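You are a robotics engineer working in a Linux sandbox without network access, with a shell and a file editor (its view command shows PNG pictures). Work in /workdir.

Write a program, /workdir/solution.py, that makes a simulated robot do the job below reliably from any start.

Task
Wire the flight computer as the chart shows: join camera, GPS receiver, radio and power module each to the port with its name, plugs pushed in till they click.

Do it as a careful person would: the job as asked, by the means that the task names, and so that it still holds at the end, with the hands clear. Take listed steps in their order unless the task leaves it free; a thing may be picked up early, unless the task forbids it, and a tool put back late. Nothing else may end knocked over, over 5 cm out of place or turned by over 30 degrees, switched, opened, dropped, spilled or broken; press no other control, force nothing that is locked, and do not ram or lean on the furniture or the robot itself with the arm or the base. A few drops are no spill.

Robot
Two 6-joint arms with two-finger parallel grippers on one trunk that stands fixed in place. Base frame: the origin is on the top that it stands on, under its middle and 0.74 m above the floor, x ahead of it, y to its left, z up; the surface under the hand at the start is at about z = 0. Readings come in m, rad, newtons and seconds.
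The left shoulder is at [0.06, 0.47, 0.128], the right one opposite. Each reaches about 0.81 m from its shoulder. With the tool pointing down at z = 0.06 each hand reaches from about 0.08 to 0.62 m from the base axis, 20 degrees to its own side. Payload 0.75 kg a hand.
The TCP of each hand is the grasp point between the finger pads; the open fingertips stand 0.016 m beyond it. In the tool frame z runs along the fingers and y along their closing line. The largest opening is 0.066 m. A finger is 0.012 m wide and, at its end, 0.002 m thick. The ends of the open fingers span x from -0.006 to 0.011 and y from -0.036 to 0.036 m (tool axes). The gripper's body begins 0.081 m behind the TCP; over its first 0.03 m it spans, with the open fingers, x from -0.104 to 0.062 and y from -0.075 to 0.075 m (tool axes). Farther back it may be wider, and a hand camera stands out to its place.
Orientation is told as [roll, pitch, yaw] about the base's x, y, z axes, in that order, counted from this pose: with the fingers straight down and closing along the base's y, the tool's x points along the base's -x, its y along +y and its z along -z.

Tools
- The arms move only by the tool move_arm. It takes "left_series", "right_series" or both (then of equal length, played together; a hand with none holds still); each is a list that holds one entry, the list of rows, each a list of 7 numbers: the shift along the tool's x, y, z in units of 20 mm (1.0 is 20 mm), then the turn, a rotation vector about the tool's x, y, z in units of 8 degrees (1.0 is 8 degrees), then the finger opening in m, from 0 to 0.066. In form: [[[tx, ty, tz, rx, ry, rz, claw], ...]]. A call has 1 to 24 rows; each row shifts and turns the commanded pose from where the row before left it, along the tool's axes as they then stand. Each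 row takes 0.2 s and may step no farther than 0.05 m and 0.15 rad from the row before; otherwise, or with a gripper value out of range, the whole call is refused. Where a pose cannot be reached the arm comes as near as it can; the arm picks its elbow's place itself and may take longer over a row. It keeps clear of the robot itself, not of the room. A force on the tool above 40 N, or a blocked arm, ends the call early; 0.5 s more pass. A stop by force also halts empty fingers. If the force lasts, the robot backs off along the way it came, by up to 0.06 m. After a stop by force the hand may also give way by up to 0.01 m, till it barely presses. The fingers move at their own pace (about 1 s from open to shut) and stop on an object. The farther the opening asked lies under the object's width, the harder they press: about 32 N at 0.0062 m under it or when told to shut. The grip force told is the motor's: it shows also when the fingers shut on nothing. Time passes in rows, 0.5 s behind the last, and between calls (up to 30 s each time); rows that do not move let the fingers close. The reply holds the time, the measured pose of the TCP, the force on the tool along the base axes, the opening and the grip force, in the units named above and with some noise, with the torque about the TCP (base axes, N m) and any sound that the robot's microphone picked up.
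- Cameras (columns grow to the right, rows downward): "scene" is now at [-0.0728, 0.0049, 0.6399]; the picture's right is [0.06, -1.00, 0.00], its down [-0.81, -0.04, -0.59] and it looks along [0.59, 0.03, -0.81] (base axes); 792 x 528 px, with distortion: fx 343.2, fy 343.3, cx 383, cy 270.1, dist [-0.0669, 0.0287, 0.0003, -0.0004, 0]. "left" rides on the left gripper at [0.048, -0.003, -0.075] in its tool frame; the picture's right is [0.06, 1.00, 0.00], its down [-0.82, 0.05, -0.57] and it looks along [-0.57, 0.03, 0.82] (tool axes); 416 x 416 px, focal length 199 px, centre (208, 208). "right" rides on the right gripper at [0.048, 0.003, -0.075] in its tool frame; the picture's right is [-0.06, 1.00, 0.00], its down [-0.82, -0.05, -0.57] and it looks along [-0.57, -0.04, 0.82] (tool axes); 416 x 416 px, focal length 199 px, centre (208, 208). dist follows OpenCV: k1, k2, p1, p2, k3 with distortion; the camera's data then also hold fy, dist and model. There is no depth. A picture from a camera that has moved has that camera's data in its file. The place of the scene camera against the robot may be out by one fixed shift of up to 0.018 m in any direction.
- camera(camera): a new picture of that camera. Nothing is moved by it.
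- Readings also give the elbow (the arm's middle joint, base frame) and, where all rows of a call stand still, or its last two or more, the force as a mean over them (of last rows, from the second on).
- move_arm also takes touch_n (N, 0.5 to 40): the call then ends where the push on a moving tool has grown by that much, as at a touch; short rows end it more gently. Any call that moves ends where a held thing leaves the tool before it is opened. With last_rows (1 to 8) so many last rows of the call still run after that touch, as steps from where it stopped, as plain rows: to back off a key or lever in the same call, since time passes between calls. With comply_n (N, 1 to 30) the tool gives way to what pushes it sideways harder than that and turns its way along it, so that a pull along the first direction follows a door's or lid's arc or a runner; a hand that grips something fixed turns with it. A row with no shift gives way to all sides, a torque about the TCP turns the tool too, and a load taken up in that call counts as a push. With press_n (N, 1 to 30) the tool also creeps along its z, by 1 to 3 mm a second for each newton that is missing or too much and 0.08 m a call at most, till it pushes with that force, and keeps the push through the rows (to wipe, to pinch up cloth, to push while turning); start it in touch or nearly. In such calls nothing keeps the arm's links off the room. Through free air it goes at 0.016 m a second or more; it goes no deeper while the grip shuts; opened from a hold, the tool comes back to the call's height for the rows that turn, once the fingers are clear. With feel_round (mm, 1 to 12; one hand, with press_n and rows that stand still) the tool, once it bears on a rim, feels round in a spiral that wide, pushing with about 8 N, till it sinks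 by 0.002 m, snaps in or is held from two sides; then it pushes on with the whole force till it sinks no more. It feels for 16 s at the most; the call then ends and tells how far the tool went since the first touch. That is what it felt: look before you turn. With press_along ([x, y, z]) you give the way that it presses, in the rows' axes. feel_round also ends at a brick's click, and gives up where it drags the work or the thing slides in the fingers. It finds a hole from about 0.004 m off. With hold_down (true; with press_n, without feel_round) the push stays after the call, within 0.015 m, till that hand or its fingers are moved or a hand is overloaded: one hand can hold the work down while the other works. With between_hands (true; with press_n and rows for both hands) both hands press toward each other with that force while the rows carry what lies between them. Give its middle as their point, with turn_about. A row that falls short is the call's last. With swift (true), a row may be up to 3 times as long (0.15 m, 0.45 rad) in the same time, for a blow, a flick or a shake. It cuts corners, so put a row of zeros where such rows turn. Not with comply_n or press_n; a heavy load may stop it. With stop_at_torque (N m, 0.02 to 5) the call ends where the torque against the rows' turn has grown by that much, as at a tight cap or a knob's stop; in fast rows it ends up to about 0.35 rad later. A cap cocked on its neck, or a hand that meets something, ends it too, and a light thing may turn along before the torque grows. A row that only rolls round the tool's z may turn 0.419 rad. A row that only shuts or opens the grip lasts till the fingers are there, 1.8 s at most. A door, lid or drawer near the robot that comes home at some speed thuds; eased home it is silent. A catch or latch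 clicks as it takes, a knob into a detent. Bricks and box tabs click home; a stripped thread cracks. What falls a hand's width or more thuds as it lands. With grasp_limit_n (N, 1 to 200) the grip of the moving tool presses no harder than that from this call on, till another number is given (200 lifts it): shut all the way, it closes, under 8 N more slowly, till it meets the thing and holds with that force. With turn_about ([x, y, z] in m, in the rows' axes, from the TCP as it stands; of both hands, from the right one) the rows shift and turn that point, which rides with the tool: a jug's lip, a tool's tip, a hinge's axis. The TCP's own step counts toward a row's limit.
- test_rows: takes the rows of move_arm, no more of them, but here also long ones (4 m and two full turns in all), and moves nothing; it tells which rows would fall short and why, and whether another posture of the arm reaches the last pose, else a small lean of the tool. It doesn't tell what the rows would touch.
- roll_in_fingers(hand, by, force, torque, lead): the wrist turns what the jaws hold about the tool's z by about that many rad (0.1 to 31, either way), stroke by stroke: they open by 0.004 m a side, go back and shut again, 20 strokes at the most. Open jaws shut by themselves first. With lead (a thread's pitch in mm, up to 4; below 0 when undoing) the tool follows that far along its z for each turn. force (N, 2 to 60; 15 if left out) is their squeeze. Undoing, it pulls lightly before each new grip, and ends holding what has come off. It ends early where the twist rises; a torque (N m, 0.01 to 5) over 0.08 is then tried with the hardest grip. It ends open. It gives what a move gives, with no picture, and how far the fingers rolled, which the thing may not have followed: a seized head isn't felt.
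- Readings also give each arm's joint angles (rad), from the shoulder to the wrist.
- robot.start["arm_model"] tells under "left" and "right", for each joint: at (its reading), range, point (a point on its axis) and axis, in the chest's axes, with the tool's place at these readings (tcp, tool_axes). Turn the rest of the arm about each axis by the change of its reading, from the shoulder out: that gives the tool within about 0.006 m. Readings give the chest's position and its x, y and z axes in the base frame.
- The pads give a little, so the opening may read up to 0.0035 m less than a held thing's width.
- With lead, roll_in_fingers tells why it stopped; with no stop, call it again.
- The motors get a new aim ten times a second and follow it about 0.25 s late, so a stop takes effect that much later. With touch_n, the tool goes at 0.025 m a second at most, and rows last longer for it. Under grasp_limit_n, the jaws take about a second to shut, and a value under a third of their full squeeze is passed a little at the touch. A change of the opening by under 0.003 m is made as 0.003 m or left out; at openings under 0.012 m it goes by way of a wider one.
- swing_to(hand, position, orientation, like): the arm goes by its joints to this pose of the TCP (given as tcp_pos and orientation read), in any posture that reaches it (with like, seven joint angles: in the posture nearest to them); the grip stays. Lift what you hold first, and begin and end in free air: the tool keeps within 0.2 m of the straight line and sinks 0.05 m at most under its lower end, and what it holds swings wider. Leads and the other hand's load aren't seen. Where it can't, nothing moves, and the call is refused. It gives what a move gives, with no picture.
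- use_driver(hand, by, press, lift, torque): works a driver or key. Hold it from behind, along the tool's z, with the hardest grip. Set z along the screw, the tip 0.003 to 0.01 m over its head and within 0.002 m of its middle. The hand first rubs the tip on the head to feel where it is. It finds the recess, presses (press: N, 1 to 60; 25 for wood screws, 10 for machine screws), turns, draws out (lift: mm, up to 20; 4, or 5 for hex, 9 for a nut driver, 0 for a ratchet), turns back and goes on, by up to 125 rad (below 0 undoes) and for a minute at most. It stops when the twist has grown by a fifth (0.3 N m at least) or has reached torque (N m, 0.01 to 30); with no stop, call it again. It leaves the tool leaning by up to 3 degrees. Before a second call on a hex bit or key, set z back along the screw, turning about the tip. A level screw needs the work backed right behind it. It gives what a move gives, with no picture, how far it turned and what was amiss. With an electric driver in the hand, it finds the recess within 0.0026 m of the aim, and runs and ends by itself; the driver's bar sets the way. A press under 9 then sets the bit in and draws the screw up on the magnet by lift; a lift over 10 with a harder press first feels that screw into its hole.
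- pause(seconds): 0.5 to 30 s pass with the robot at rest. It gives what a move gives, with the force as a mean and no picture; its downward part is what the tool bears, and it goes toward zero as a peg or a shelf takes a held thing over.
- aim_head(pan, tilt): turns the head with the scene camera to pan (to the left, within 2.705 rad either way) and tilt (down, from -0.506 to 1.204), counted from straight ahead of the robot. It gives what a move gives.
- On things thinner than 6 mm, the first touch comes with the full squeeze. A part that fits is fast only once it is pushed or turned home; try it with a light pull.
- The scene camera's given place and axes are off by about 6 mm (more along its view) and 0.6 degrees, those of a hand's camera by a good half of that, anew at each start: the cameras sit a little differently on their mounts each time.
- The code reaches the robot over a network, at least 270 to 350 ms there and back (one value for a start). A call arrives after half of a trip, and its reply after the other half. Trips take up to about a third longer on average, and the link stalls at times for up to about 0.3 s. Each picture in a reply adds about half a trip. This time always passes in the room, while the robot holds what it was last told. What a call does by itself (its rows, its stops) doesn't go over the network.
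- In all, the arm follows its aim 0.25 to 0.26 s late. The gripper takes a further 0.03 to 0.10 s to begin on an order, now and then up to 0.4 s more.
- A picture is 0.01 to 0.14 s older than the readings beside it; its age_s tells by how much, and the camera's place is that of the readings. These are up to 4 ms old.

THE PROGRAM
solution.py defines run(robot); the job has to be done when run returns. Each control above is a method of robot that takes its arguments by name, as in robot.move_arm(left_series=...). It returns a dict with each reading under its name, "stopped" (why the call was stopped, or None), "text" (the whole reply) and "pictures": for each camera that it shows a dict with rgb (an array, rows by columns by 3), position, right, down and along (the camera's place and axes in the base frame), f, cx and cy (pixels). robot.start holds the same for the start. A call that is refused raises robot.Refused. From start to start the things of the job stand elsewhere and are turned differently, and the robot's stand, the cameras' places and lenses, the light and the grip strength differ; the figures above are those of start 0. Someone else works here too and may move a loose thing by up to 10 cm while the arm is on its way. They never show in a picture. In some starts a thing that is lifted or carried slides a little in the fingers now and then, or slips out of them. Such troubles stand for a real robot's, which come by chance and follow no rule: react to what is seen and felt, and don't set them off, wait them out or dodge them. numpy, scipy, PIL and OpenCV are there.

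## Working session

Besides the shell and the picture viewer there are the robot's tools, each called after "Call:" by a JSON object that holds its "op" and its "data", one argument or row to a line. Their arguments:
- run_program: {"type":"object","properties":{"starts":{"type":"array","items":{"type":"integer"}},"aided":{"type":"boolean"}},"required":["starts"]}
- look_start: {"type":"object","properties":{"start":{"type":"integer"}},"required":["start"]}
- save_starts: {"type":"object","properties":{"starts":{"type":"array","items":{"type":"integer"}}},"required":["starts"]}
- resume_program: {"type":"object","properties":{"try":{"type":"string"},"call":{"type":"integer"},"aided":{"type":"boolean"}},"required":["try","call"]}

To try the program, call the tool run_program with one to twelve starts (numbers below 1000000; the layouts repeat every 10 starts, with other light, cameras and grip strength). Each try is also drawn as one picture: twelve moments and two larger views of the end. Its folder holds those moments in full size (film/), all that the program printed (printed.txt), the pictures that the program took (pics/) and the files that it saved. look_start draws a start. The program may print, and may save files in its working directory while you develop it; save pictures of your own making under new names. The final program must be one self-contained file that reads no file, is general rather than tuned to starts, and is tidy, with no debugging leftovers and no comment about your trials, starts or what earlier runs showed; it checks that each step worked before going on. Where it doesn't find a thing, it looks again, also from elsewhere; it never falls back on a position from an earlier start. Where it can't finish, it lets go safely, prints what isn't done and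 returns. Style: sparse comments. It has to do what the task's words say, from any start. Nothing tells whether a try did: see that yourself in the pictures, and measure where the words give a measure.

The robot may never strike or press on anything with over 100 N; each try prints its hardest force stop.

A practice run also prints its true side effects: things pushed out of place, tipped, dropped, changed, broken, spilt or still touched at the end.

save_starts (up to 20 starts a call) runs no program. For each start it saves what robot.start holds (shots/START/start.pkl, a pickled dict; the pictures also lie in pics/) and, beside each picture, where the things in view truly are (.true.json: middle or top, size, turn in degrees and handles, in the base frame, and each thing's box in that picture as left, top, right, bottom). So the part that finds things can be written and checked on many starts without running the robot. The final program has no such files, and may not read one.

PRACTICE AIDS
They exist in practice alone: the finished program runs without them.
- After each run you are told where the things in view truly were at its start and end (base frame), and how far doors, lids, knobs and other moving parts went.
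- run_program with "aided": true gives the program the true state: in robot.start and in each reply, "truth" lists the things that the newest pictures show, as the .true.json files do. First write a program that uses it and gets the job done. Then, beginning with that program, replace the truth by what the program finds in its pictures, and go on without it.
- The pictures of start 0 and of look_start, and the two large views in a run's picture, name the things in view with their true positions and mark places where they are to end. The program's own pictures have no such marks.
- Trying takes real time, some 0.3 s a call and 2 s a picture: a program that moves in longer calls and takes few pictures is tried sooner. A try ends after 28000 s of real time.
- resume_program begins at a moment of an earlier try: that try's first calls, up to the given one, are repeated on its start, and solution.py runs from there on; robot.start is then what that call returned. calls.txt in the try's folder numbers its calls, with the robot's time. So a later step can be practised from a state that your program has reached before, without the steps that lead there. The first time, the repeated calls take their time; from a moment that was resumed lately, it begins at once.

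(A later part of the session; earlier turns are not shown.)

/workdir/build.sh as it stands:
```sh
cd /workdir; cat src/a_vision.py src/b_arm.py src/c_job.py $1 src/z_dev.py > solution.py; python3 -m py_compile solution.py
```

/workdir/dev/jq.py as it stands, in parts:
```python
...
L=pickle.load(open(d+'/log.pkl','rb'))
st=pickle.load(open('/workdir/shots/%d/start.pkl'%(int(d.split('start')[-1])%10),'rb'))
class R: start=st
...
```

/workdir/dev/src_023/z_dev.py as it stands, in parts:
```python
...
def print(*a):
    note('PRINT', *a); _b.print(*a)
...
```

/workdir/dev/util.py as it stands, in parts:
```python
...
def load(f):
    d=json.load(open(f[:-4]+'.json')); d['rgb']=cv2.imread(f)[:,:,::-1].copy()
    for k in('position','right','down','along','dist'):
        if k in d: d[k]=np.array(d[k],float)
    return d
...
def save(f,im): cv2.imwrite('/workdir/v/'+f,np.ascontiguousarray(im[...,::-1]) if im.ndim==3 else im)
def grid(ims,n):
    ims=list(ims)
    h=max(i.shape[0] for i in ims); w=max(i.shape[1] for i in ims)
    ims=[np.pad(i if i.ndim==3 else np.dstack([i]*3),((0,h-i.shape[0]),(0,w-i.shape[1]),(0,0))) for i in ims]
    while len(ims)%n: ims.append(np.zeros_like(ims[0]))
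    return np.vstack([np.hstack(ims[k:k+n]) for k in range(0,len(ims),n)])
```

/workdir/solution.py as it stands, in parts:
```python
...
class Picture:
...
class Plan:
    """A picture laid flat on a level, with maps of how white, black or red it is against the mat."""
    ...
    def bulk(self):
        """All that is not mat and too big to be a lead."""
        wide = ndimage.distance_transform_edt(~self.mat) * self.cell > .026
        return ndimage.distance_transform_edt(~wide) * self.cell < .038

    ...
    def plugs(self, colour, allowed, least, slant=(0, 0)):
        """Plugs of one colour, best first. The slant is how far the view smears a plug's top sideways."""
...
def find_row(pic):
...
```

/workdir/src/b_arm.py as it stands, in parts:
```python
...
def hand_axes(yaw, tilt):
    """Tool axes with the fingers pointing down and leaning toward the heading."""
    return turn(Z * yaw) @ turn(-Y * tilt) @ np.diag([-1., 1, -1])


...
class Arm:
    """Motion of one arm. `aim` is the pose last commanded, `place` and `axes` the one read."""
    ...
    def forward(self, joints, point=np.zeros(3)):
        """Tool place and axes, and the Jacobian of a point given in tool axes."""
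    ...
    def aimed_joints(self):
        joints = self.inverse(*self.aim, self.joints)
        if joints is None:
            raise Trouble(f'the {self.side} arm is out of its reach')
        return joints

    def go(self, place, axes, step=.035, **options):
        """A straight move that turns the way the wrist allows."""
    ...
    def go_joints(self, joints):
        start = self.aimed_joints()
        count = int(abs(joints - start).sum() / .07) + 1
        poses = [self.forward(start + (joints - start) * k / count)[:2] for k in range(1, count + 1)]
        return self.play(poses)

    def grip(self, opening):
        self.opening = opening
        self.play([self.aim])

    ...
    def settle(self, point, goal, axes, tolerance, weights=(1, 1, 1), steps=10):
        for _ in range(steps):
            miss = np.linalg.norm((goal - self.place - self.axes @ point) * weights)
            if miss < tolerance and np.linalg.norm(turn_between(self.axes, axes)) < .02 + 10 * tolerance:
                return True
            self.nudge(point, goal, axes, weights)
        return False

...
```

Call:
{"op": "run_program", "data": {
  "starts": [40,41,42,43,44,45,46,47,48,49]
}}

```text
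start 40: the program ran to its end; ended at 643 s after 490 calls; force stops 0; side effects: none; picture: runs/025_start40/film.png
truly, at the start (base frame, m): black lead middle [0.191, 0.035, 0.003]; black plug middle [0.315, 0.079, 0.006], turned -101.0 degrees; black plug middle [0.291, -0.049, 0.006], turned -101.0 degrees; white lead middle [0.156, 0.192, 0.003]; white plug middle [0.286, 0.189, 0.006], turned -121.0 degrees; white plug middle [0.218, 0.078, 0.006], turned -121.0 degrees; white lead middle [0.148, -0.039, 0.004]; white plug middle [0.267, 0.017, 0.006], turned -95.0 degrees; white plug middle [0.255, -0.113, 0.006], turned -95.0 degrees; red lead middle [0.132, -0.22, 0.003]; red plug middle [0.249, -0.161, 0.006], turned -93.0 degrees; red plug middle [0.243, -0.291, 0.006], turned -93.0 degrees; wiring chart middle [0.587, -0.077, 0.133], turned -88.0 degrees; parts bin middle [0.47, -0.46, 0.03], turned -90.0 degrees; parts bin middle [0.47, 0.36, 0.03], turned -90.0 degrees
truly, at the end (base frame, m): black lead middle [0.246, 0.1, 0.018]; black plug middle [0.342, 0.229, 0.03], turned -88.0 degrees; black plug middle [0.343, -0.028, 0.03], turned -91.0 degrees; white lead middle [0.231, 0.071, 0.015]; white plug middle [0.343, 0.121, 0.03], turned -92.0 degrees; white plug middle [0.343, 0.016, 0.03], turned -90.0 degrees; white lead middle [0.23, -0.168, 0.013]; white plug middle [0.343, -0.116, 0.03], turned -90.0 degrees; white plug middle [0.342, -0.22, 0.03], turned -90.0 degrees; red lead middle [0.247, -0.2, 0.014]; red plug middle [0.343, -0.072, 0.029], turned -90.0 degrees; red plug middle [0.343, -0.33, 0.03], turned -90.0 degrees; parts bin middle [0.47, -0.46, 0.03], turned -90.0 degrees; parts bin middle [0.47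, 0.36, 0.03], turned -90.0 degrees; parts bin middle [0.47, 0.51, 0.03], turned -90.0 degrees; parts bin middle [0.47, -0.61, 0.03], turned -90.0 degrees

start 41: the program ran to its end; ended at 864 s after 628 calls; force stops 0; side effects: none; picture: runs/025_start41/film.png
truly, at the start (base frame, m): black lead middle [0.127, 0.145, 0.003]; black plug middle [0.234, 0.22, 0.006], turned -85.0 degrees; black plug middle [0.245, 0.09, 0.006], turned -82.0 degrees; white lead middle [0.041, 0.134, 0.004]; white plug middle [0.097, 0.251, 0.006], turned -53.0 degrees; white plug middle [0.168, 0.15, 0.006], turned -55.0 degrees; white lead middle [0.127, -0.032, 0.003]; white plug middle [0.24, 0.034, 0.006], turned -90.0 degrees; white plug middle [0.241, -0.096, 0.006], turned -90.0 degrees; red lead middle [0.05, -0.172, 0.003]; red plug middle [0.129, -0.067, 0.006], turned -67.0 degrees; red plug middle [0.179, -0.187, 0.006], turned -67.0 degrees; wiring chart middle [0.546, 0.014, 0.133], turned -89.0 degrees; parts bin middle [0.42, 0.46, 0.03], turned -90.0 degrees; parts bin middle [0.42, -0.36, 0.03], turned -90.0 degrees
truly, at the end (base frame, m): black lead middle [0.197, 0.203, 0.014]; black plug middle [0.293, 0.33, 0.03], turned -89.0 degrees; black plug middle [0.293, 0.073, 0.03], turned -92.0 degrees; white lead middle [0.181, 0.167, 0.015]; white plug middle [0.293, 0.22, 0.03], turned -91.0 degrees; white plug middle [0.293, 0.116, 0.03], turned -89.0 degrees; white lead middle [0.181, -0.067, 0.014]; white plug middle [0.293, -0.016, 0.03], turned -90.0 degrees; white plug middle [0.293, -0.12, 0.03], turned -90.0 degrees; red lead middle [0.196, -0.1, 0.019]; red plug middle [0.294, 0.028, 0.029], turned -90.0 degrees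; red plug middle [0.293, -0.23, 0.03], turned -91.0 degrees; parts bin middle [0.42, 0.46, 0.03], turned -90.0 degrees; parts bin middle [0.42, -0.36, 0.03], turned -90.0 degrees; parts bin middle [0.42, -0.51, 0.03], turned -90.0 degrees; parts bin middle [0.42, 0.61, 0.03], turned -90.0 degrees
the red plug did not click into the POWER port of the computer

start 42: the program ran to its end; ended at 706 s after 509 calls; force stops 0; side effects: none; picture: runs/025_start42/film.png
truly, at the start (base frame, m): black lead middle [0.177, 0.145, 0.003]; black plug middle [0.303, 0.181, 0.006], turned -104.0 degrees; black plug middle [0.271, 0.055, 0.006], turned -104.0 degrees; white lead middle [0.149, 0.281, 0.003]; white plug middle [0.237, 0.378, 0.006], turned -72.0 degrees; white plug middle [0.277, 0.254, 0.006], turned -72.0 degrees; white lead middle [0.176, -0.146, 0.003]; white plug middle [0.233, -0.028, 0.006], turned -57.0 degrees; white plug middle [0.306, -0.136, 0.006], turned -56.0 degrees; red lead middle [0.116, -0.148, 0.005]; red plug middle [0.222, -0.074, 0.006], turned -84.0 degrees; red plug middle [0.236, -0.201, 0.006], turned -86.0 degrees; wiring chart middle [0.594, -0.054, 0.133], turned -94.0 degrees; parts bin middle [0.47, 0.46, 0.03], turned -90.0 degrees
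truly, at the end (base frame, m): black lead middle [0.246, 0.2, 0.014]; black plug middle [0.342, 0.328, 0.03], turned -85.0 degrees; black plug middle [0.343, 0.073, 0.03], turned -92.0 degrees; white lead middle [0.23, 0.167, 0.015]; white plug middle [0.343, 0.221, 0.03], turned -91.0 degrees; white plug middle [0.343, 0.116, 0.029], turned -90.0 degrees; white lead middle [0.231, -0.065, 0.013]; white plug middle [0.343, -0.016, 0.029], turned -90.0 degrees; white plug middle [0.343, -0.12, 0.03], turned -90.0 degrees; red lead middle [0.247, -0.1, 0.019]; red plug middle [0.343, 0.028, 0.03], turned -91.0 degrees; red plug middle [0.344, -0.23, 0.03], turned -91.0 degrees; parts bin middle [0.47, 0.46, 0.03], turned -90.0 degrees; parts bin middle [0.47, -0.36, 0.03], turned -90.0 degrees; parts bin middle [0.47, -0.51, 0.03], turned -90.0 degrees; parts bin middle [0.47, 0.61, 0.03], turned -90.0 degrees

start 43: the program ran to its end; ended at 780 s after 565 calls; force stops 0; side effects: none; picture: runs/025_start43/film.png
truly, at the start (base frame, m): black lead middle [0.171, 0.188, 0.003]; black plug middle [0.286, 0.252, 0.006], turned -90.0 degrees; black plug middle [0.283, 0.123, 0.006], turned -91.0 degrees; white lead middle [0.137, 0.222, 0.004]; white plug middle [0.213, 0.327, 0.006], turned -65.0 degrees; white plug middle [0.267, 0.209, 0.006], turned -68.0 degrees; white lead middle [0.207, 0.032, 0.003]; white plug middle [0.336, 0.052, 0.006], turned -111.0 degrees; white plug middle [0.29, -0.069, 0.006], turned -111.0 degrees; red lead middle [0.19, -0.205, 0.003]; red plug middle [0.293, -0.123, 0.006], turned -81.0 degrees; red plug middle [0.312, -0.252, 0.006], turned -81.0 degrees; parts bin middle [0.52, -0.46,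 0.03], turned -90.0 degrees; parts bin middle [0.52, -0.31, 0.03], turned -90.0 degrees; wiring chart middle [0.652, 0.121, 0.133], turned -93.0 degrees
truly, at the end (base frame, m): black lead middle [0.296, 0.251, 0.015]; black plug middle [0.393, 0.379, 0.03], turned -86.0 degrees; black plug middle [0.393, 0.123, 0.03], turned -91.0 degrees; white lead middle [0.28, 0.217, 0.016]; white plug middle [0.392, 0.271, 0.031], turned -91.0 degrees; white plug middle [0.393, 0.166, 0.03], turned -89.0 degrees; white lead middle [0.281, -0.018, 0.013]; white plug middle [0.393, 0.034, 0.029], turned -91.0 degrees; white plug middle [0.393, -0.07, 0.03], turned -90.0 degrees; red lead middle [0.297, -0.05, 0.018]; red plug middle [0.393, 0.078, 0.029], turned -91.0 degrees; red plug middle [0.394, -0.18, 0.03], turned -91.0 degrees; parts bin middle [0.52, -0.46, 0.03], turned -90.0 degrees; parts bin middle [0.52, 0.51, 0.03], turned -90.0 degrees; parts bin middle [0.52, -0.31, 0.03], turned -90.0 degrees; parts bin middle [0.52, 0.66, 0.03], turned -90.0 degrees

start 44: the program ran to its end; ended at 728 s after 563 calls; force stops 0; side effects: none; picture: runs/025_start44/film.png
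truly, at the start (base frame, m): black lead middle [0.131, 0.017, 0.004]; black plug middle [0.203, 0.127, 0.006], turned -65.0 degrees; black plug middle [0.263, 0.006, 0.006], turned -63.0 degrees; white lead middle [0.084, 0.128, 0.003]; white plug middle [0.203, 0.18, 0.006], turned -95.0 degrees; white plug middle [0.192, 0.05, 0.006], turned -95.0 degrees; white lead middle [0.072, -0.151, 0.004]; white plug middle [0.188, -0.112, 0.006], turned -102.0 degrees; white plug middle [0.181, -0.218, 0.006], turned -97.0 degrees; red lead middle [0.136, -0.225, 0.003]; red plug middle [0.253, -0.166, 0.006], turned -93.0 degrees; red plug middle [0.246, -0.296, 0.006], turned -93.0 degrees; wiring chart middle [0.538, -0.115, 0.133], turned -91.0 degrees; parts bin middle [0.42, 0.36, 0.03], turned -90.0 degrees; parts bin middle [0.42, -0.46, 0.03], turned -90.0 degrees
truly, at the end (base frame, m): black lead middle [0.196, 0.097, 0.015]; black plug middle [0.292, 0.228, 0.03], turned -85.0 degrees; black plug middle [0.293, -0.028, 0.03], turned -90.0 degrees; white lead middle [0.181, 0.066, 0.013]; white plug middle [0.293, 0.12, 0.03], turned -91.0 degrees; white plug middle [0.293, 0.016, 0.029], turned -90.0 degrees; white lead middle [0.181, -0.169, 0.013]; white plug middle [0.293, -0.116, 0.029], turned -90.0 degrees; white plug middle [0.293, -0.22, 0.03], turned -90.0 degrees; red lead middle [0.197, -0.201, 0.014]; red plug middle [0.293, -0.073, 0.03], turned -88.0 degrees; red plug middle [0.293, -0.33, 0.03], turned -89.0 degrees; parts bin middle [0.42, -0.46, 0.03], turned -90.0 degrees; parts bin middle [0.42, 0.36, 0.03], turned -90.0 degrees; parts bin middle [0.42, 0.51, 0.03], turned -90.0 degrees; parts bin middle [0.42, -0.61, 0.03], turned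 -90.0 degrees

start 45: the program ran to its end; ended at 810 s after 582 calls; force stops 0; side effects: none; picture: runs/025_start45/film.png
truly, at the start (base frame, m): black lead middle [0.238, 0.011, 0.003]; black plug middle [0.356, 0.066, 0.006], turned -95.0 degrees; black plug middle [0.345, -0.064, 0.006], turned -95.0 degrees; white lead middle [0.113, 0.088, 0.003]; white plug middle [0.22, 0.162, 0.006], turned -85.0 degrees; white plug middle [0.231, 0.033, 0.006], turned -86.0 degrees; white lead middle [0.194, -0.171, 0.003]; white plug middle [0.309, -0.11, 0.006], turned -92.0 degrees; white plug middle [0.305, -0.241, 0.006], turned -92.0 degrees; red lead middle [0.231, -0.305, 0.004]; red plug middle [0.304, -0.193, 0.006], turned -63.0 degrees; red plug middle [0.364, -0.326, 0.006], turned -70.0 degrees; parts bin middle [0.52, 0.46, 0.03], turned -90.0 degrees; parts bin middle [0.52, -0.51, 0.03], turned -90.0 degrees; parts bin middle [0.52, 0.31, 0.03], turned -90.0 degrees; parts bin middle [0.52, -0.66, 0.03], turned -90.0 degrees
truly, at the end (base frame, m): black lead middle [0.297, 0.05, 0.016]; black plug middle [0.393, 0.179, 0.031], turned -89.0 degrees; black plug middle [0.393, -0.078, 0.03], turned -91.0 degrees; white lead middle [0.281, 0.014, 0.014]; white plug middle [0.393, 0.07, 0.03], turned -90.0 degrees; white plug middle [0.393, -0.034, 0.03], turned -90.0 degrees; white lead middle [0.281, -0.214, 0.014]; white plug middle [0.393, -0.166, 0.03], turned -90.0 degrees; white plug middle [0.393, -0.27, 0.03], turned -90.0 degrees; red lead middle [0.296, -0.25, 0.019]; red plug middle [0.394, -0.122, 0.029], turned -89.0 degrees; red plug middle [0.393, -0.38, 0.03], turned -91.0 degrees; parts bin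 middle [0.52, 0.46, 0.03], turned -90.0 degrees; parts bin middle [0.52, -0.51, 0.03], turned -90.0 degrees; parts bin middle [0.52, 0.31, 0.03], turned -90.0 degrees; parts bin middle [0.52, -0.66, 0.03], turned -90.0 degrees

start 46: the program ran to its end; ended at 711 s after 518 calls; force stops 0; side effects: none; picture: runs/025_start46/film.png
truly, at the start (base frame, m): black lead middle [0.188, 0.235, 0.003]; black plug middle [0.314, 0.27, 0.006], turned -104.0 degrees; black plug middle [0.282, 0.144, 0.006], turned -104.0 degrees; white lead middle [0.095, 0.246, 0.003]; white plug middle [0.223, 0.272, 0.006], turned -108.0 degrees; white plug middle [0.181, 0.149, 0.006], turned -109.0 degrees; white lead middle [0.141, -0.011, 0.003]; white plug middle [0.27, 0.012, 0.006], turned -110.0 degrees; white plug middle [0.226, -0.11, 0.006], turned -110.0 degrees; red lead middle [0.162, -0.167, 0.003]; red plug middle [0.293, -0.159, 0.006], turned -116.0 degrees; red plug middle [0.235, -0.276, 0.006], turned -117.0 degrees; wiring chart middle [0.609, 0.06, 0.133], turned -88.0 degrees; parts bin middle [0.47, -0.36, 0.03], turned -90.0 degrees; parts bin middle [0.47, 0.46, 0.03], turned -90.0 degrees
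truly, at the end (base frame, m): black lead middle [0.247, 0.2, 0.014]; black plug middle [0.343, 0.329, 0.03], turned -88.0 degrees; black plug middle [0.343, 0.072, 0.03], turned -91.0 degrees; white lead middle [0.23, 0.17, 0.015]; white plug middle [0.344, 0.22, 0.03], turned -90.0 degrees; white plug middle [0.343, 0.116, 0.03], turned -90.0 degrees; white lead middle [0.23, -0.066, 0.013]; white plug middle [0.343, -0.016, 0.029], turned -91.0 degrees; white plug middle [0.343, -0.12, 0.029], turned -90.0 degrees; red lead middle [0.246, -0.1, 0.018]; red plug middle [0.344, 0.028, 0.029], turned -90.0 degrees; red plug middle [0.343, -0.23, 0.03], turned -90.0 degrees; parts bin middle [0.47, 0.46, 0.03], turned -90.0 degrees; parts bin middle [0.47, -0.36, 0.03], turned -90.0 degrees; parts bin middle [0.47, -0.51, 0.03], turned -90.0 degrees; parts bin middle [0.47, 0.61, 0.03], turned -90.0 degrees

start 47: the program ran to its end; ended at 718 s after 550 calls; force stops 0; side effects: none; picture: runs/025_start47/film.png
truly, at the start (base frame, m): black lead middle [0.145, 0.026, 0.004]; black plug middle [0.222, 0.128, 0.006], turned -71.0 degrees; black plug middle [0.282, -0.001, 0.006], turned -76.0 degrees; white lead middle [0.121, 0.154, 0.003]; white plug middle [0.245, 0.193, 0.006], turned -103.0 degrees; white plug middle [0.217, 0.062, 0.006], turned -101.0 degrees; white lead middle [0.191, -0.22, 0.003]; white plug middle [0.295, -0.141, 0.006], turned -83.0 degrees; white plug middle [0.311, -0.27, 0.006], turned -82.0 degrees; red lead middle [0.14, -0.289, 0.004]; red plug middle [0.231, -0.196, 0.006], turned -72.0 degrees; red plug middle [0.266, -0.313, 0.006], turned -73.0 degrees; wiring chart middle [0.596, 0.02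, 0.133], turned -87.0 degrees; parts bin middle [0.47, -0.46, 0.03], turned -90.0 degrees; parts bin middle [0.47, 0.36, 0.03], turned -90.0 degrees
truly, at the end (base frame, m): black lead middle [0.246, 0.098, 0.015]; black plug middle [0.342, 0.228, 0.03], turned -86.0 degrees; black plug middle [0.343, -0.028, 0.03], turned -91.0 degrees; white lead middle [0.231, 0.063, 0.014]; white plug middle [0.343, 0.12, 0.03], turned -91.0 degrees; white plug middle [0.343, 0.016, 0.03], turned -90.0 degrees; white lead middle [0.231, -0.167, 0.013]; white plug middle [0.343, -0.116, 0.029], turned -90.0 degrees; white plug middle [0.343, -0.22, 0.03], turned -90.0 degrees; red lead middle [0.247, -0.202, 0.018]; red plug middle [0.343, -0.072, 0.029], turned -89.0 degrees; red plug middle [0.343, -0.33, 0.03], turned -89.0 degrees; parts bin middle [0.47, -0.46, 0.03], turned -90.0 degrees; parts bin middle [0.47, 0.36, 0.03], turned -90.0 degrees; parts bin middle [0.47, 0.51, 0.03], turned -90.0 degrees; parts bin middle [0.47, -0.61, 0.03], turned -90.0 degrees

start 48: the program ran to its end; ended at 803 s after 628 calls; force stops 0; side effects: none; picture: runs/025_start48/film.png
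truly, at the start (base frame, m): black lead middle [0.224, 0.124, 0.003]; black plug middle [0.342, 0.179, 0.006], turned -95.0 degrees; black plug middle [0.331, 0.05, 0.006], turned -95.0 degrees; white lead middle [0.217, 0.176, 0.003]; white plug middle [0.338, 0.225, 0.006], turned -98.0 degrees; white plug middle [0.321, 0.096, 0.006], turned -98.0 degrees; white lead middle [0.225, -0.067, 0.003]; white plug middle [0.355, -0.062, 0.006], turned -118.0 degrees; white plug middle [0.294, -0.177, 0.006], turned -118.0 degrees; red lead middle [0.224, -0.249, 0.003]; red plug middle [0.354, -0.263, 0.006], turned -126.0 degrees; red plug middle [0.279, -0.368, 0.006], turned -126.0 degrees; wiring chart middle [0.639, -0.002, 0.133], turned -86.0 degrees; parts bin middle [0.52, 0.41, 0.03], turned -90.0 degrees; parts bin middle [0.52, -0.41, 0.03], turned -90.0 degrees
truly, at the end (base frame, m): black lead middle [0.296, 0.15, 0.017]; black plug middle [0.393, 0.279, 0.03], turned -88.0 degrees; black plug middle [0.393, 0.022, 0.03], turned -91.0 degrees; white lead middle [0.281, 0.125, 0.014]; white plug middle [0.393, 0.17, 0.03], turned -90.0 degrees; white plug middle [0.393, 0.066, 0.03], turned -91.0 degrees; white lead middle [0.281, -0.12, 0.012]; white plug middle [0.393, -0.066, 0.029], turned -90.0 degrees; white plug middle [0.393, -0.17, 0.03], turned -90.0 degrees; red lead middle [0.297, -0.15, 0.018]; red plug middle [0.393, -0.022, 0.029], turned -90.0 degrees; red plug middle [0.394, -0.28, 0.03], turned -90.0 degrees; parts bin middle [0.52, -0.41, 0.03], turned -90.0 degrees; parts bin middle [0.52, 0.41, 0.03], turned -90.0 degrees; parts bin middle [0.52, -0.56, 0.03], turned -90.0 degrees; parts bin middle [0.52, 0.56, 0.03], turned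 -90.0 degrees
the red plug did not click into the POWER port of the computer

start 49: the program ran to its end; ended at 741 s after 532 calls; force stops 0; side effects: none; picture: runs/025_start49/film.png
truly, at the start (base frame, m): black lead middle [0.183, 0.161, 0.003]; black plug middle [0.295, 0.228, 0.006], turned -89.0 degrees; black plug middle [0.297, 0.098, 0.006], turned -89.0 degrees; white lead middle [0.088, 0.245, 0.003]; white plug middle [0.215, 0.276, 0.006], turned -106.0 degrees; white plug middle [0.178, 0.151, 0.006], turned -105.0 degrees; white lead middle [0.169, -0.08, 0.003]; white plug middle [0.281, -0.012, 0.006], turned -89.0 degrees; white plug middle [0.284, -0.142, 0.006], turned -89.0 degrees; red lead middle [0.139, -0.256, 0.003]; red plug middle [0.247, -0.181, 0.006], turned -85.0 degrees; red plug middle [0.258, -0.311, 0.006], turned -85.0 degrees; wiring chart middle [0.587, 0.048, 0.133], turned -94.0 degrees; parts bin middle [0.47, 0.46, 0.03], turned -90.0 degrees
truly, at the end (base frame, m): black lead middle [0.245, 0.202, 0.018]; black plug middle [0.343, 0.329, 0.03], turned -87.0 degrees; black plug middle [0.343, 0.073, 0.03], turned -94.0 degrees; white lead middle [0.231, 0.164, 0.015]; white plug middle [0.343, 0.22, 0.031], turned -90.0 degrees; white plug middle [0.343, 0.116, 0.03], turned -89.0 degrees; white lead middle [0.231, -0.07, 0.014]; white plug middle [0.343, -0.016, 0.03], turned -90.0 degrees; white plug middle [0.343, -0.12, 0.03], turned -90.0 degrees; red lead middle [0.246, -0.101, 0.019]; red plug middle [0.344, 0.028, 0.029], turned -90.0 degrees; red plug middle [0.343, -0.23, 0.03], turned -90.0 degrees; parts bin middle [0.47, -0.36, 0.03], turned -90.0 degrees; parts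 bin middle [0.47, 0.46, 0.03], turned -90.0 degrees; parts bin middle [0.47, -0.51, 0.03], turned -90.0 degrees; parts bin middle [0.47, 0.61, 0.03], turned -90.0 degrees
```

```bash
cd /workdir && cat > odd.sh <<'E'
python3 dev/sum.py $1 | grep -v -E '^[0-9]+ [a-z]{3}\([^ ]* [lr]( t[-.0-9]+)? c[.0-9]+ tr[-.0-9]+( P5)? P[0-9]+ SNAP@[0-9]+ P[0-9]+$' | grep -v ' END ' | cut -c1-230
E
sh odd.sh 025
```

```text
== 025_start40
== 025_start41
18 red(126,-60,24)>comp.POW r t-0.25 RELAY c1.10 LAY[195.0 -55.0 7.0]
428 red(198,-46,18)>comp.POW l c0.28 tr1.8 P17 STOP@491( the arm was blocked; the co) P20 !491 the red plug did not click into the POWER port of the comput LAY[255.0 -55.0 7.0]
== 025_start42
== 025_start43
459 red(291,-118,0)>comp.POW r RELAY c0.62 LAY[285.0 -25.0 7.0]
== 025_start44
212 red(249,-294,-24)>powe.POW r c0.83 tr2.0 P5 P5 tr2.9 P11 SNAP@303 P14
424 whi(212,175,12)>GPS.GPS l RELAY c0.74 LAY[225.0 80.0 7.0]
== 025_start45
18 red(297,-196,24)>comp.POW r RELAY c1.77 LAY[180.0 -70.0 7.0]
115 bla(340,-65,0)>comp.CAM r RELAY c1.24 LAY[345.0 20.0 7.0]
== 025_start46
181 whi(192,138,-24)>comp.GPS l RELAY c1.15 LAY[180.0 95.0 7.0]
== 025_start47
18 red(261,-322,18)>powe.POW r c1.07 tr2.1 P5 P5 tr2.2 P11 SNAP@109 P14
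286 whi(243,186,18)>GPS.GPS l RELAY c0.79 LAY[195.0 230.0 7.0]
== 025_start48
255 whi(352,-71,-18)>comp.RAD r c0.78 tr4.3 P5 P5 tr4.4 P17 SNAP@366 P20
372 red(346,-269,-36)>comp.POW r c0.77 tr2.8 P17 STOP@430( the arm was blocked; the co) P20 !430 the red plug did not click into the POWER port of the comput LAY[300.0 -130.0 7.0]
== 025_start49
146 whi(220,277,30)>GPS.GPS l RELAY c0.89 LAY[300.0 275.0 7.0]
```

```bash
cd /workdir && python3 - <<'E'
import pickle
for d,key in (('024_start35',"('computer', 'GPS')"),('025_start42',"('camera', 'CAMERA')")):
    L=pickle.load(open('runs/%s/log.pkl'%d,'rb'))
    for i,e in enumerate(L):
        if e[0]=='note' and e[2][0]=='connect': c=e[2]
        if e[0]=='move_arm' and 'heard: snap' in e[3]['text'] and c[4]==key:
            r=[x for x in L[i+1:] if x[0]=='move_arm'][0][3];s=c[5];print(d,s,r[s+'_tcp_pos'],r[s+'_orientation'])
E
tail -2 runs/024_start35/calls.txt runs/025_start42/calls.txt | cut -c1-100
cat > dev/e5.py <<'E'


def run(robot):
    side, place, rpy, opening = TARGET
    h = Arm(robot, side)
    place, axes = np.array(place), Rotation.from_euler('xyz', rpy).as_matrix() @ hand_axes(0, 0)
    h.opening = opening
    h.go(place + (-.015, 0, .06), axes)
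    h.go(place + (-.003, 0, .015), axes, .01)
    h.settle(np.zeros(3), place + (0, 0, .012), axes, .001)
    h.settle(np.zeros(3), place - X * .001, axes, .001)
    h.grip(0)
    base, jac = h.aimed_joints(), h.forward(h.joints)[2]
    print('grip', h.width, h.place)
    for f in range(3, 30, 3):
        st = h.go_joints(base - X * f @ jac[:3] / h.STIFFNESS)
        print(f, round((h.place - place)[0] * 1000, 1), h.force, h.heard, st)
        if 'pop' in h.heard or st or (h.place - place)[0] < -.012: break
E
```

```text
024_start35 right [0.3859, -0.0264, 0.0462] [0.028, -0.421, 0.021]
025_start42 left [0.3434, 0.3348, 0.0442] [-0.065, -0.33, 0.108]tail: option used in invalid context -- 2
```

```bash
cd /workdir && for d in 024_start35 025_start42; do tail -n 1 runs/$d/calls.txt | cut -c1-100; done; (echo "TARGET='right',[0.3859, -0.0264, 0.0462],[0.028, -0.421, 0.021],.034"; cat dev/e5.py) > /tmp/e.py; sh build.sh /tmp/e.py
```

```text
498 674.6 s camera
509 705.4 s camera
```

Call:
{"op": "resume_program", "data": {
  "try": "024_start35",
  "call": 498
}}

```text
start 35: the program ran to its end; ended at 699 s after 19 calls; force stops 0; side effects: rig lead1 b is still touched; picture: runs/026_start35/film.png
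truly, at the start (base frame, m): black lead middle [0.238, 0.011, 0.003]; black plug middle [0.356, 0.066, 0.006], turned -95.0 degrees; black plug middle [0.345, -0.064, 0.006], turned -95.0 degrees; white lead middle [0.113, 0.088, 0.003]; white plug middle [0.22, 0.162, 0.006], turned -85.0 degrees; white plug middle [0.231, 0.033, 0.006], turned -86.0 degrees; white lead middle [0.194, -0.171, 0.003]; white plug middle [0.309, -0.11, 0.006], turned -92.0 degrees; white plug middle [0.305, -0.241, 0.006], turned -92.0 degrees; red lead middle [0.231, -0.305, 0.004]; red plug middle [0.304, -0.193, 0.006], turned -63.0 degrees; red plug middle [0.364, -0.326, 0.006], turned -70.0 degrees; parts bin middle [0.52, -0.51, 0.03], turned -90.0 degrees; parts bin middle [0.52, -0.66, 0.03], turned -90.0 degrees; wiring chart middle [0.64, -0.075, 0.133], turned -90.0 degrees; parts bin middle [0.52, 0.31, 0.03], turned -90.0 degrees
truly, at the end (base frame, m): black lead middle [0.297, 0.05, 0.015]; black plug middle [0.393, 0.179, 0.031], turned -88.0 degrees; black plug middle [0.393, -0.078, 0.031], turned -90.0 degrees; white lead middle [0.259, 0.041, 0.014]; white plug middle [0.393, 0.07, 0.03], turned -90.0 degrees; white plug middle [0.349, -0.011, 0.025], turned -87.0 degrees; white lead middle [0.281, -0.216, 0.014]; white plug middle [0.393, -0.166, 0.029], turned -90.0 degrees; white plug middle [0.393, -0.271, 0.031], turned -90.0 degrees; red lead middle [0.296, -0.251, 0.02]; red plug middle [0.394, -0.122, 0.03], turned -89.0 degrees; wiring chart middle [0.64, -0.075, 0.133], turned -90.0 degrees; parts bin middle [0.52, 0.46, 0.03], turned -90.0 degrees; parts bin middle [0.52, 0.31, 0.03], turned -90.0 degrees
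grip 0.017 [ 0.4 -0.   0. ]
3 -1.7 [ 2.8 -2.4  0.3]  None
6 -1.7 [6.5 3.  1.8]  None
9 -2.1 [ 7.8 -0.3  2.4]  None
12 -47.0 [0.6 3.4 0.7] heard: pop None
```

```bash
cd /workdir && python3 - <<'E'
import pickle,glob,collections,re
C=collections.Counter()
for d in sorted(glob.glob('runs/02[1-5]_start*')):
    for e in pickle.load(open(d+'/log.pkl','rb')):
        if e[0] in('move_arm','camera','aim_head'):
            for l in e[3]['text'].split('\n'):
                if 'heard' in l: C[e[0],l[:60]]+=1
            if e[0]=='camera': t=e[3]
print(C);print({k:str(v)[:200] for k,v in t.items()})
E
(echo "TARGET='left',[0.3434, 0.3348, 0.0442],[-0.065, -0.33, 0.108],.038"; cat dev/e5.py) > /tmp/e.py; sh build.sh /tmp/e.py
```

```text
Counter({('move_arm', 'heard: snap'): 366, ('move_arm', 'heard: pop'): 3})
{'stopped': 'None', 'text': 'taken', 'taken': ''}
```

Call:
{"op": "resume_program", "data": {
  "try": "025_start42",
  "call": 509
}}

```text
start 42: the program ran to its end; ended at 725 s after 15 calls; force stops 0; side effects: rig lead0 a is still touched; picture: runs/027_start42/film.png
truly, at the start (base frame, m): black lead middle [0.177, 0.145, 0.003]; black plug middle [0.303, 0.181, 0.006], turned -104.0 degrees; black plug middle [0.271, 0.055, 0.006], turned -104.0 degrees; white lead middle [0.149, 0.281, 0.003]; white plug middle [0.237, 0.378, 0.006], turned -72.0 degrees; white plug middle [0.277, 0.254, 0.006], turned -72.0 degrees; white lead middle [0.176, -0.146, 0.003]; white plug middle [0.233, -0.028, 0.006], turned -57.0 degrees; white plug middle [0.306, -0.136, 0.006], turned -56.0 degrees; red lead middle [0.116, -0.148, 0.005]; red plug middle [0.222, -0.074, 0.006], turned -84.0 degrees; red plug middle [0.236, -0.201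, 0.006], turned -86.0 degrees; wiring chart middle [0.594, -0.054, 0.133], turned -94.0 degrees; parts bin middle [0.47, 0.46, 0.03], turned -90.0 degrees
truly, at the end (base frame, m): black lead middle [0.238, 0.201, 0.011]; black plug middle [0.325, 0.329, 0.022], turned -92.0 degrees; black plug middle [0.343, 0.073, 0.03], turned -92.0 degrees; white lead middle [0.23, 0.168, 0.015]; white plug middle [0.343, 0.221, 0.03], turned -91.0 degrees; white plug middle [0.343, 0.116, 0.029], turned -90.0 degrees; white lead middle [0.231, -0.065, 0.013]; white plug middle [0.343, -0.016, 0.029], turned -90.0 degrees; white plug middle [0.343, -0.12, 0.03], turned -90.0 degrees; red lead middle [0.247, -0.1, 0.019]; red plug middle [0.343, 0.028, 0.03], turned -91.0 degrees; red plug middle [0.344, -0.23, 0.03], turned -91.0 degrees; parts bin middle [0.47, 0.46, 0.03], turned -90.0 degrees; parts bin middle [0.47, -0.36, 0.03], turned -90.0 degrees; parts bin middle [0.47, 0.61, 0.03], turned -90.0 degrees; parts bin middle [0.47, -0.51, 0.03], turned -90.0 degrees
grip 0.0198 [0.3 0.3 0. ]
3 -1.6 [ 1.6 -1.   5.6]  None
6 -1.6 [ 8.3 -1.5  2.1]  None
9 -1.7 [10.7 -2.   3.1]  None
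12 -3.0 [10.3 -1.2  4.8]  None
15 -3.8 [10.9 -1.2  6.3]  None
18 -18.0 [-0.2  0.4  1.5] heard: pop None
```

Call:
{"op": "save_starts", "data": {
  "starts": [1000,1001,1002,1003,1004,1005,1006,1007,1008,1009,1010,1011,1012,1013,1014,1015,1016,1017,1018,1019]
}}

```text
shots/1000: start.pkl, pics/000_scene.true.json, pics/000_right.true.json, pics/000_left.true.json
shots/1001: start.pkl, pics/000_scene.true.json, pics/000_right.true.json, pics/000_left.true.json
shots/1002: start.pkl, pics/000_scene.true.json, pics/000_right.true.json, pics/000_left.true.json
shots/1003: start.pkl, pics/000_scene.true.json, pics/000_right.true.json, pics/000_left.true.json
shots/1004: start.pkl, pics/000_scene.true.json, pics/000_right.true.json, pics/000_left.true.json
shots/1005: start.pkl, pics/000_scene.true.json, pics/000_right.true.json, pics/000_left.true.json
shots/1006: start.pkl, pics/000_scene.true.json, pics/000_right.true.json, pics/000_left.true.json
shots/1007: start.pkl, pics/000_scene.true.json, pics/000_right.true.json, pics/000_left.true.json
shots/1008: start.pkl, pics/000_scene.true.json, pics/000_right.true.json, pics/000_left.true.json
shots/1009: start.pkl, pics/000_scene.true.json, pics/000_right.true.json, pics/000_left.true.json
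shots/1010: start.pkl, pics/000_scene.true.json, pics/000_right.true.json, pics/000_left.true.json
shots/1011: start.pkl, pics/000_scene.true.json, pics/000_right.true.json, pics/000_left.true.json
shots/1012: start.pkl, pics/000_scene.true.json, pics/000_right.true.json, pics/000_left.true.json
shots/1013: start.pkl, pics/000_scene.true.json, pics/000_right.true.json, pics/000_left.true.json
shots/1014: start.pkl, pics/000_scene.true.json, pics/000_right.true.json, pics/000_left.true.json
shots/1015: start.pkl, pics/000_scene.true.json, pics/000_right.true.json, pics/000_left.true.json
shots/1016: start.pkl, pics/000_scene.true.json, pics/000_right.true.json, pics/000_left.true.json
shots/1017: start.pkl, pics/000_scene.true.json, pics/000_right.true.json, pics/000_left.true.json
shots/1018: start.pkl, pics/000_scene.true.json, pics/000_right.true.json, pics/000_left.true.json
shots/1019: start.pkl, pics/000_scene.true.json, pics/000_right.true.json, pics/000_left.true.json
```

```bash
cd /workdir && sh build.sh; ls shots/1000 shots/1000/pics; head -c 700 shots/1000/pics/*scene*.true.json
```

```text
shots/1000:
pics
start.pkl

shots/1000/pics:
000_left.json
000_left.png
000_left.true.json
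000_right.json
000_right.png
000_right.true.json
000_scene.json
000_scene.png
000_scene.true.json
{"time_s": 0.0, "things": [{"name": "black lead", "centre": [0.191, 0.035, 0.003], "corners": [[0.292, 0.083, 0.006], [0.155, 0.087, 0.002], [0.135, -0.003, 0.002], [0.268, -0.044, 0.006]], "top_z": 0.006, "box": [332, 244, 404, 321]}, {"name": "black plug", "centre": [0.315, 0.079, 0.006], "size": [0.021, 0.012, 0.051], "yaw": -101.0, "tilt": 90, "foot_top_z": [0.0, 0.012], "box": [338, 224, 351, 244]}, {"name": "black plug", "centre": [0.291, -0.049, 0.006], "size": [0.021, 0.012, 0.051], "yaw": -101.0, "tilt": 90, "foot_top_z": [0.0, 0.012], "box": [398, 233, 410, 254]}, {"name": "white lead", "centre": [0.156, 0.192, 0.003], "corners": [[0.266, 0.201, 0.005], [0.14, 0.255, 0.002], [0.09,
```

Call:
{"op": "save_starts", "data": {
  "starts": [1020,1021,1022,1023,1024,1025,1026,1027,1028,1029,1030,1031,1032,1033,1034,1035,1036,1037,1038,1039]
}}

```text
shots/1020: start.pkl, pics/000_scene.true.json, pics/000_right.true.json, pics/000_left.true.json
shots/1021: start.pkl, pics/000_scene.true.json, pics/000_right.true.json, pics/000_left.true.json
shots/1022: start.pkl, pics/000_scene.true.json, pics/000_right.true.json, pics/000_left.true.json
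shots/1023: start.pkl, pics/000_scene.true.json, pics/000_right.true.json, pics/000_left.true.json
shots/1024: start.pkl, pics/000_scene.true.json, pics/000_right.true.json, pics/000_left.true.json
shots/1025: start.pkl, pics/000_scene.true.json, pics/000_right.true.json, pics/000_left.true.json
shots/1026: start.pkl, pics/000_scene.true.json, pics/000_right.true.json, pics/000_left.true.json
shots/1027: start.pkl, pics/000_scene.true.json, pics/000_right.true.json, pics/000_left.true.json
shots/1028: start.pkl, pics/000_scene.true.json, pics/000_right.true.json, pics/000_left.true.json
shots/1029: start.pkl, pics/000_scene.true.json, pics/000_right.true.json, pics/000_left.true.json
shots/1030: start.pkl, pics/000_scene.true.json, pics/000_right.true.json, pics/000_left.true.json
shots/1031: start.pkl, pics/000_scene.true.json, pics/000_right.true.json, pics/000_left.true.json
shots/1032: start.pkl, pics/000_scene.true.json, pics/000_right.true.json, pics/000_left.true.json
shots/1033: start.pkl, pics/000_scene.true.json, pics/000_right.true.json, pics/000_left.true.json
shots/1034: start.pkl, pics/000_scene.true.json, pics/000_right.true.json, pics/000_left.true.json
shots/1035: start.pkl, pics/000_scene.true.json, pics/000_right.true.json, pics/000_left.true.json
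shots/1036: start.pkl, pics/000_scene.true.json, pics/000_right.true.json, pics/000_left.true.json
shots/1037: start.pkl, pics/000_scene.true.json, pics/000_right.true.json, pics/000_left.true.json
shots/1038: start.pkl, pics/000_scene.true.json, pics/000_right.true.json, pics/000_left.true.json
shots/1039: start.pkl, pics/000_scene.true.json, pics/000_right.true.json, pics/000_left.true.json
```

Call:
{"op": "save_starts", "data": {
  "starts": [1040,1041,1042,1043,1044,1045,1046,1047,1048,1049,1050,1051,1052,1053,1054,1055,1056,1057,1058,1059]
}}

```text
shots/1040: start.pkl, pics/000_scene.true.json, pics/000_right.true.json, pics/000_left.true.json
shots/1041: start.pkl, pics/000_scene.true.json, pics/000_right.true.json, pics/000_left.true.json
shots/1042: start.pkl, pics/000_scene.true.json, pics/000_right.true.json, pics/000_left.true.json
shots/1043: start.pkl, pics/000_scene.true.json, pics/000_right.true.json, pics/000_left.true.json
shots/1044: start.pkl, pics/000_scene.true.json, pics/000_right.true.json, pics/000_left.true.json
shots/1045: start.pkl, pics/000_scene.true.json, pics/000_right.true.json, pics/000_left.true.json
shots/1046: start.pkl, pics/000_scene.true.json, pics/000_right.true.json, pics/000_left.true.json
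shots/1047: start.pkl, pics/000_scene.true.json, pics/000_right.true.json, pics/000_left.true.json
shots/1048: start.pkl, pics/000_scene.true.json, pics/000_right.true.json, pics/000_left.true.json
shots/1049: start.pkl, pics/000_scene.true.json, pics/000_right.true.json, pics/000_left.true.json
shots/1050: start.pkl, pics/000_scene.true.json, pics/000_right.true.json, pics/000_left.true.json
shots/1051: start.pkl, pics/000_scene.true.json, pics/000_right.true.json, pics/000_left.true.json
shots/1052: start.pkl, pics/000_scene.true.json, pics/000_right.true.json, pics/000_left.true.json
shots/1053: start.pkl, pics/000_scene.true.json, pics/000_right.true.json, pics/000_left.true.json
shots/1054: start.pkl, pics/000_scene.true.json, pics/000_right.true.json, pics/000_left.true.json
shots/1055: start.pkl, pics/000_scene.true.json, pics/000_right.true.json, pics/000_left.true.json
shots/1056: start.pkl, pics/000_scene.true.json, pics/000_right.true.json, pics/000_left.true.json
shots/1057: start.pkl, pics/000_scene.true.json, pics/000_right.true.json, pics/000_left.true.json
shots/1058: start.pkl, pics/000_scene.true.json, pics/000_right.true.json, pics/000_left.true.json
shots/1059: start.pkl, pics/000_scene.true.json, pics/000_right.true.json, pics/000_left.true.json
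```

Call:
{"op": "save_starts", "data": {
  "starts": [1060,1061,1062,1063,1064,1065,1066,1067,1068,1069,1070,1071,1072,1073,1074,1075,1076,1077,1078,1079]
}}

```text
shots/1060: start.pkl, pics/000_scene.true.json, pics/000_right.true.json, pics/000_left.true.json
shots/1061: start.pkl, pics/000_scene.true.json, pics/000_right.true.json, pics/000_left.true.json
shots/1062: start.pkl, pics/000_scene.true.json, pics/000_right.true.json, pics/000_left.true.json
shots/1063: start.pkl, pics/000_scene.true.json, pics/000_right.true.json, pics/000_left.true.json
shots/1064: start.pkl, pics/000_scene.true.json, pics/000_right.true.json, pics/000_left.true.json
shots/1065: start.pkl, pics/000_scene.true.json, pics/000_right.true.json, pics/000_left.true.json
shots/1066: start.pkl, pics/000_scene.true.json, pics/000_right.true.json, pics/000_left.true.json
shots/1067: start.pkl, pics/000_scene.true.json, pics/000_right.true.json, pics/000_left.true.json
shots/1068: start.pkl, pics/000_scene.true.json, pics/000_right.true.json, pics/000_left.true.json
shots/1069: start.pkl, pics/000_scene.true.json, pics/000_right.true.json, pics/000_left.true.json
shots/1070: start.pkl, pics/000_scene.true.json, pics/000_right.true.json, pics/000_left.true.json
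shots/1071: start.pkl, pics/000_scene.true.json, pics/000_right.true.json, pics/000_left.true.json
shots/1072: start.pkl, pics/000_scene.true.json, pics/000_right.true.json, pics/000_left.true.json
shots/1073: start.pkl, pics/000_scene.true.json, pics/000_right.true.json, pics/000_left.true.json
shots/1074: start.pkl, pics/000_scene.true.json, pics/000_right.true.json, pics/000_left.true.json
shots/1075: start.pkl, pics/000_scene.true.json, pics/000_right.true.json, pics/000_left.true.json
shots/1076: start.pkl, pics/000_scene.true.json, pics/000_right.true.json, pics/000_left.true.json
shots/1077: start.pkl, pics/000_scene.true.json, pics/000_right.true.json, pics/000_left.true.json
shots/1078: start.pkl, pics/000_scene.true.json, pics/000_right.true.json, pics/000_left.true.json
shots/1079: start.pkl, pics/000_scene.true.json, pics/000_right.true.json, pics/000_left.true.json
```

```bash
cd /workdir && cat > dev/colours.py <<'E'
import sys; sys.path[:0]=['/workdir/dev','/workdir']
import os,json; os.chdir('/tmp')
from util import *
import solution as S
from multiprocessing import Pool
def one(d):
    st=pickle.load(open(d+'/start.pkl','rb'));out=[]
    pic=S.Picture(st['pictures']['scene']);T=json.load(open(d+'/pics/000_scene.true.json'))['things']
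    plan=S.Plan(pic,(-.12,-.62),(.5,.62),.007,.0015)
    def ratios(p,region):
        v=p.rgb[region&p.seen];v=v[(v[:,1]>v[:,0]*1.1)]
        if len(v)<200: return [np.nan]*4
        m=np.median(v,0);return [m[1]/m[0],m[2]/m[0],m[2]/m[1],m[1]]
    rs=[ratios(plan,(plan.x>.08)&(plan.x<.28)&(abs(plan.y)<.25))]
    for side in('left','right'):
        h=S.Picture(st['pictures'][side]);p=S.Plan(h,(.05,-.3),(.3,.3),.007,.003);rs.append(ratios(p,p.x>0))
    row=S.find_row(pic);o=plan.rgb.reshape(-1,3);o=o[(o[:,1]<.85*o[:,0])&(o[:,1]>.35*o[:,0])&(o[:,2]<.85*o[:,1])&(o[:,0]>70)&(abs(plan.y.ravel())<.2)]
    om=np.median(o,0) if len(o)>300 else np.full(3,np.nan)
    sc=[]
    for c in S.PLUGS:
        f=plan.plugs(c,~plan.bulk(),.3)
        for t in T:
            if t['name']==c+' plug':
                n=[p.score for p in f if np.linalg.norm(p.place[:2]-t['centre'][:2])<.03];sc.append((c,max(n+[0])))
    return d[-4:],rs,row is not None,[om[1]/om[0],om[2]/om[1],om[0]],sc
with Pool(2) as P: R=P.map(one,sorted(glob.glob('/workdir/shots/10[0-9][0-9]')))
A=np.array([r[1] for r in R]).reshape(-1,4);np.set_printoptions(precision=2)
print('mat g/r b/r b/g g\n',np.nanpercentile(A,[0,1,50,99,100],axis=0))
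print('orange\n',np.nanpercentile([r[3] for r in R],[0,2,50,98,100],axis=0),'rows',sum(r[2] for r in R),len(R))
for c in S.PLUGS:
    v=np.array([s for r in R for k,s in r[4] if k==c]);print(c,len(v),np.percentile(v,[0,2,5,10,50]))
print([(r[0],[(k[0],round(float(s),2)) for k,s in r[4] if s<.7]) for r in R if any(s<.7 for k,s in r[4])])
print('no row',[r[0] for r in R if not r[2]])
E
python3 dev/colours.py
```

```text
mat g/r b/r b/g g
 [[  1.36   1.26   0.91  74.98]
 [  1.43   1.36   0.93  87.77]
 [  1.57   1.59   1.01 132.21]
 [  1.71   1.78   1.07 169.56]
 [  1.77   1.9    1.08 174.81]]
orange
 [[  0.6    0.5  116.47]
 [  0.63   0.5  122.59]
 [  0.66   0.56 162.35]
 [  0.71   0.6  220.18]
 [  0.72   0.6  238.26]] rows 80 80
black 160 [0.   0.84 0.87 0.89 0.96]
white 320 [0.   0.   0.   1.02 1.11]
red 160 [0.   0.92 0.95 0.98 1.04]
[('1000', [('w', 0.0)]), ('1004', [('w', 0.0), ('w', 0.0)]), ('1010', [('w', 0.0), ('w', 0.0)]), ('1027', [('b', 0.0), ('b', 0.0), ('w', 0.0), ('w', 0.0), ('w', 0.0)]), ('1028', [('w', 0.0), ('w', 0.0), ('w', 0.0), ('w', 0.0)]), ('1032', [('w', 0.0)]), ('1034', [('w', 0.0), ('w', 0.0)]), ('1048', [('w', 0.0), ('w', 0.0), ('w', 0.0), ('w', 0.0)]), ('1061', [('w', 0.0)]), ('1072', [('b', 0.0), ('w', 0.0), ('w', 0.0), ('r', 0.0), ('r', 0.0)]), ('1075', [('w', 0.0)]), ('1079', [('w', 0.0)])]
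no row []
```

```bash
cd /workdir && python3 - <<'E'
import sys; sys.path[:0]=['/workdir/dev','/workdir']
import os; os.chdir('/tmp')
from util import *
import solution as S
ims=[]
for n in (1004,1027,1028,1048,1072,1010):
    pic=S.Picture(pickle.load(open('/workdir/shots/%d/start.pkl'%n,'rb'))['pictures']['scene'])
    plan=S.Plan(pic,(0,-.42),(.45,.42),.007,.002)
    a=np.uint8(np.clip(plan.rgb,0,255));b=np.uint8(np.dstack([plan.maps['white'],np.maximum(plan.maps['white'],.4*plan.mat),np.maximum(plan.maps['white'],.5*plan.bulk())])*255)
    f=lambda x:np.ascontiguousarray(x.transpose(1,0,2)[::-1,::-1]);a=f(a);cv2.putText(a,str(n),(5,215),0,.6,(255,255,0),2);ims+=[a,f(b)]
save('a.png',grid(ims,4))
E
```

```text
(no output)
```

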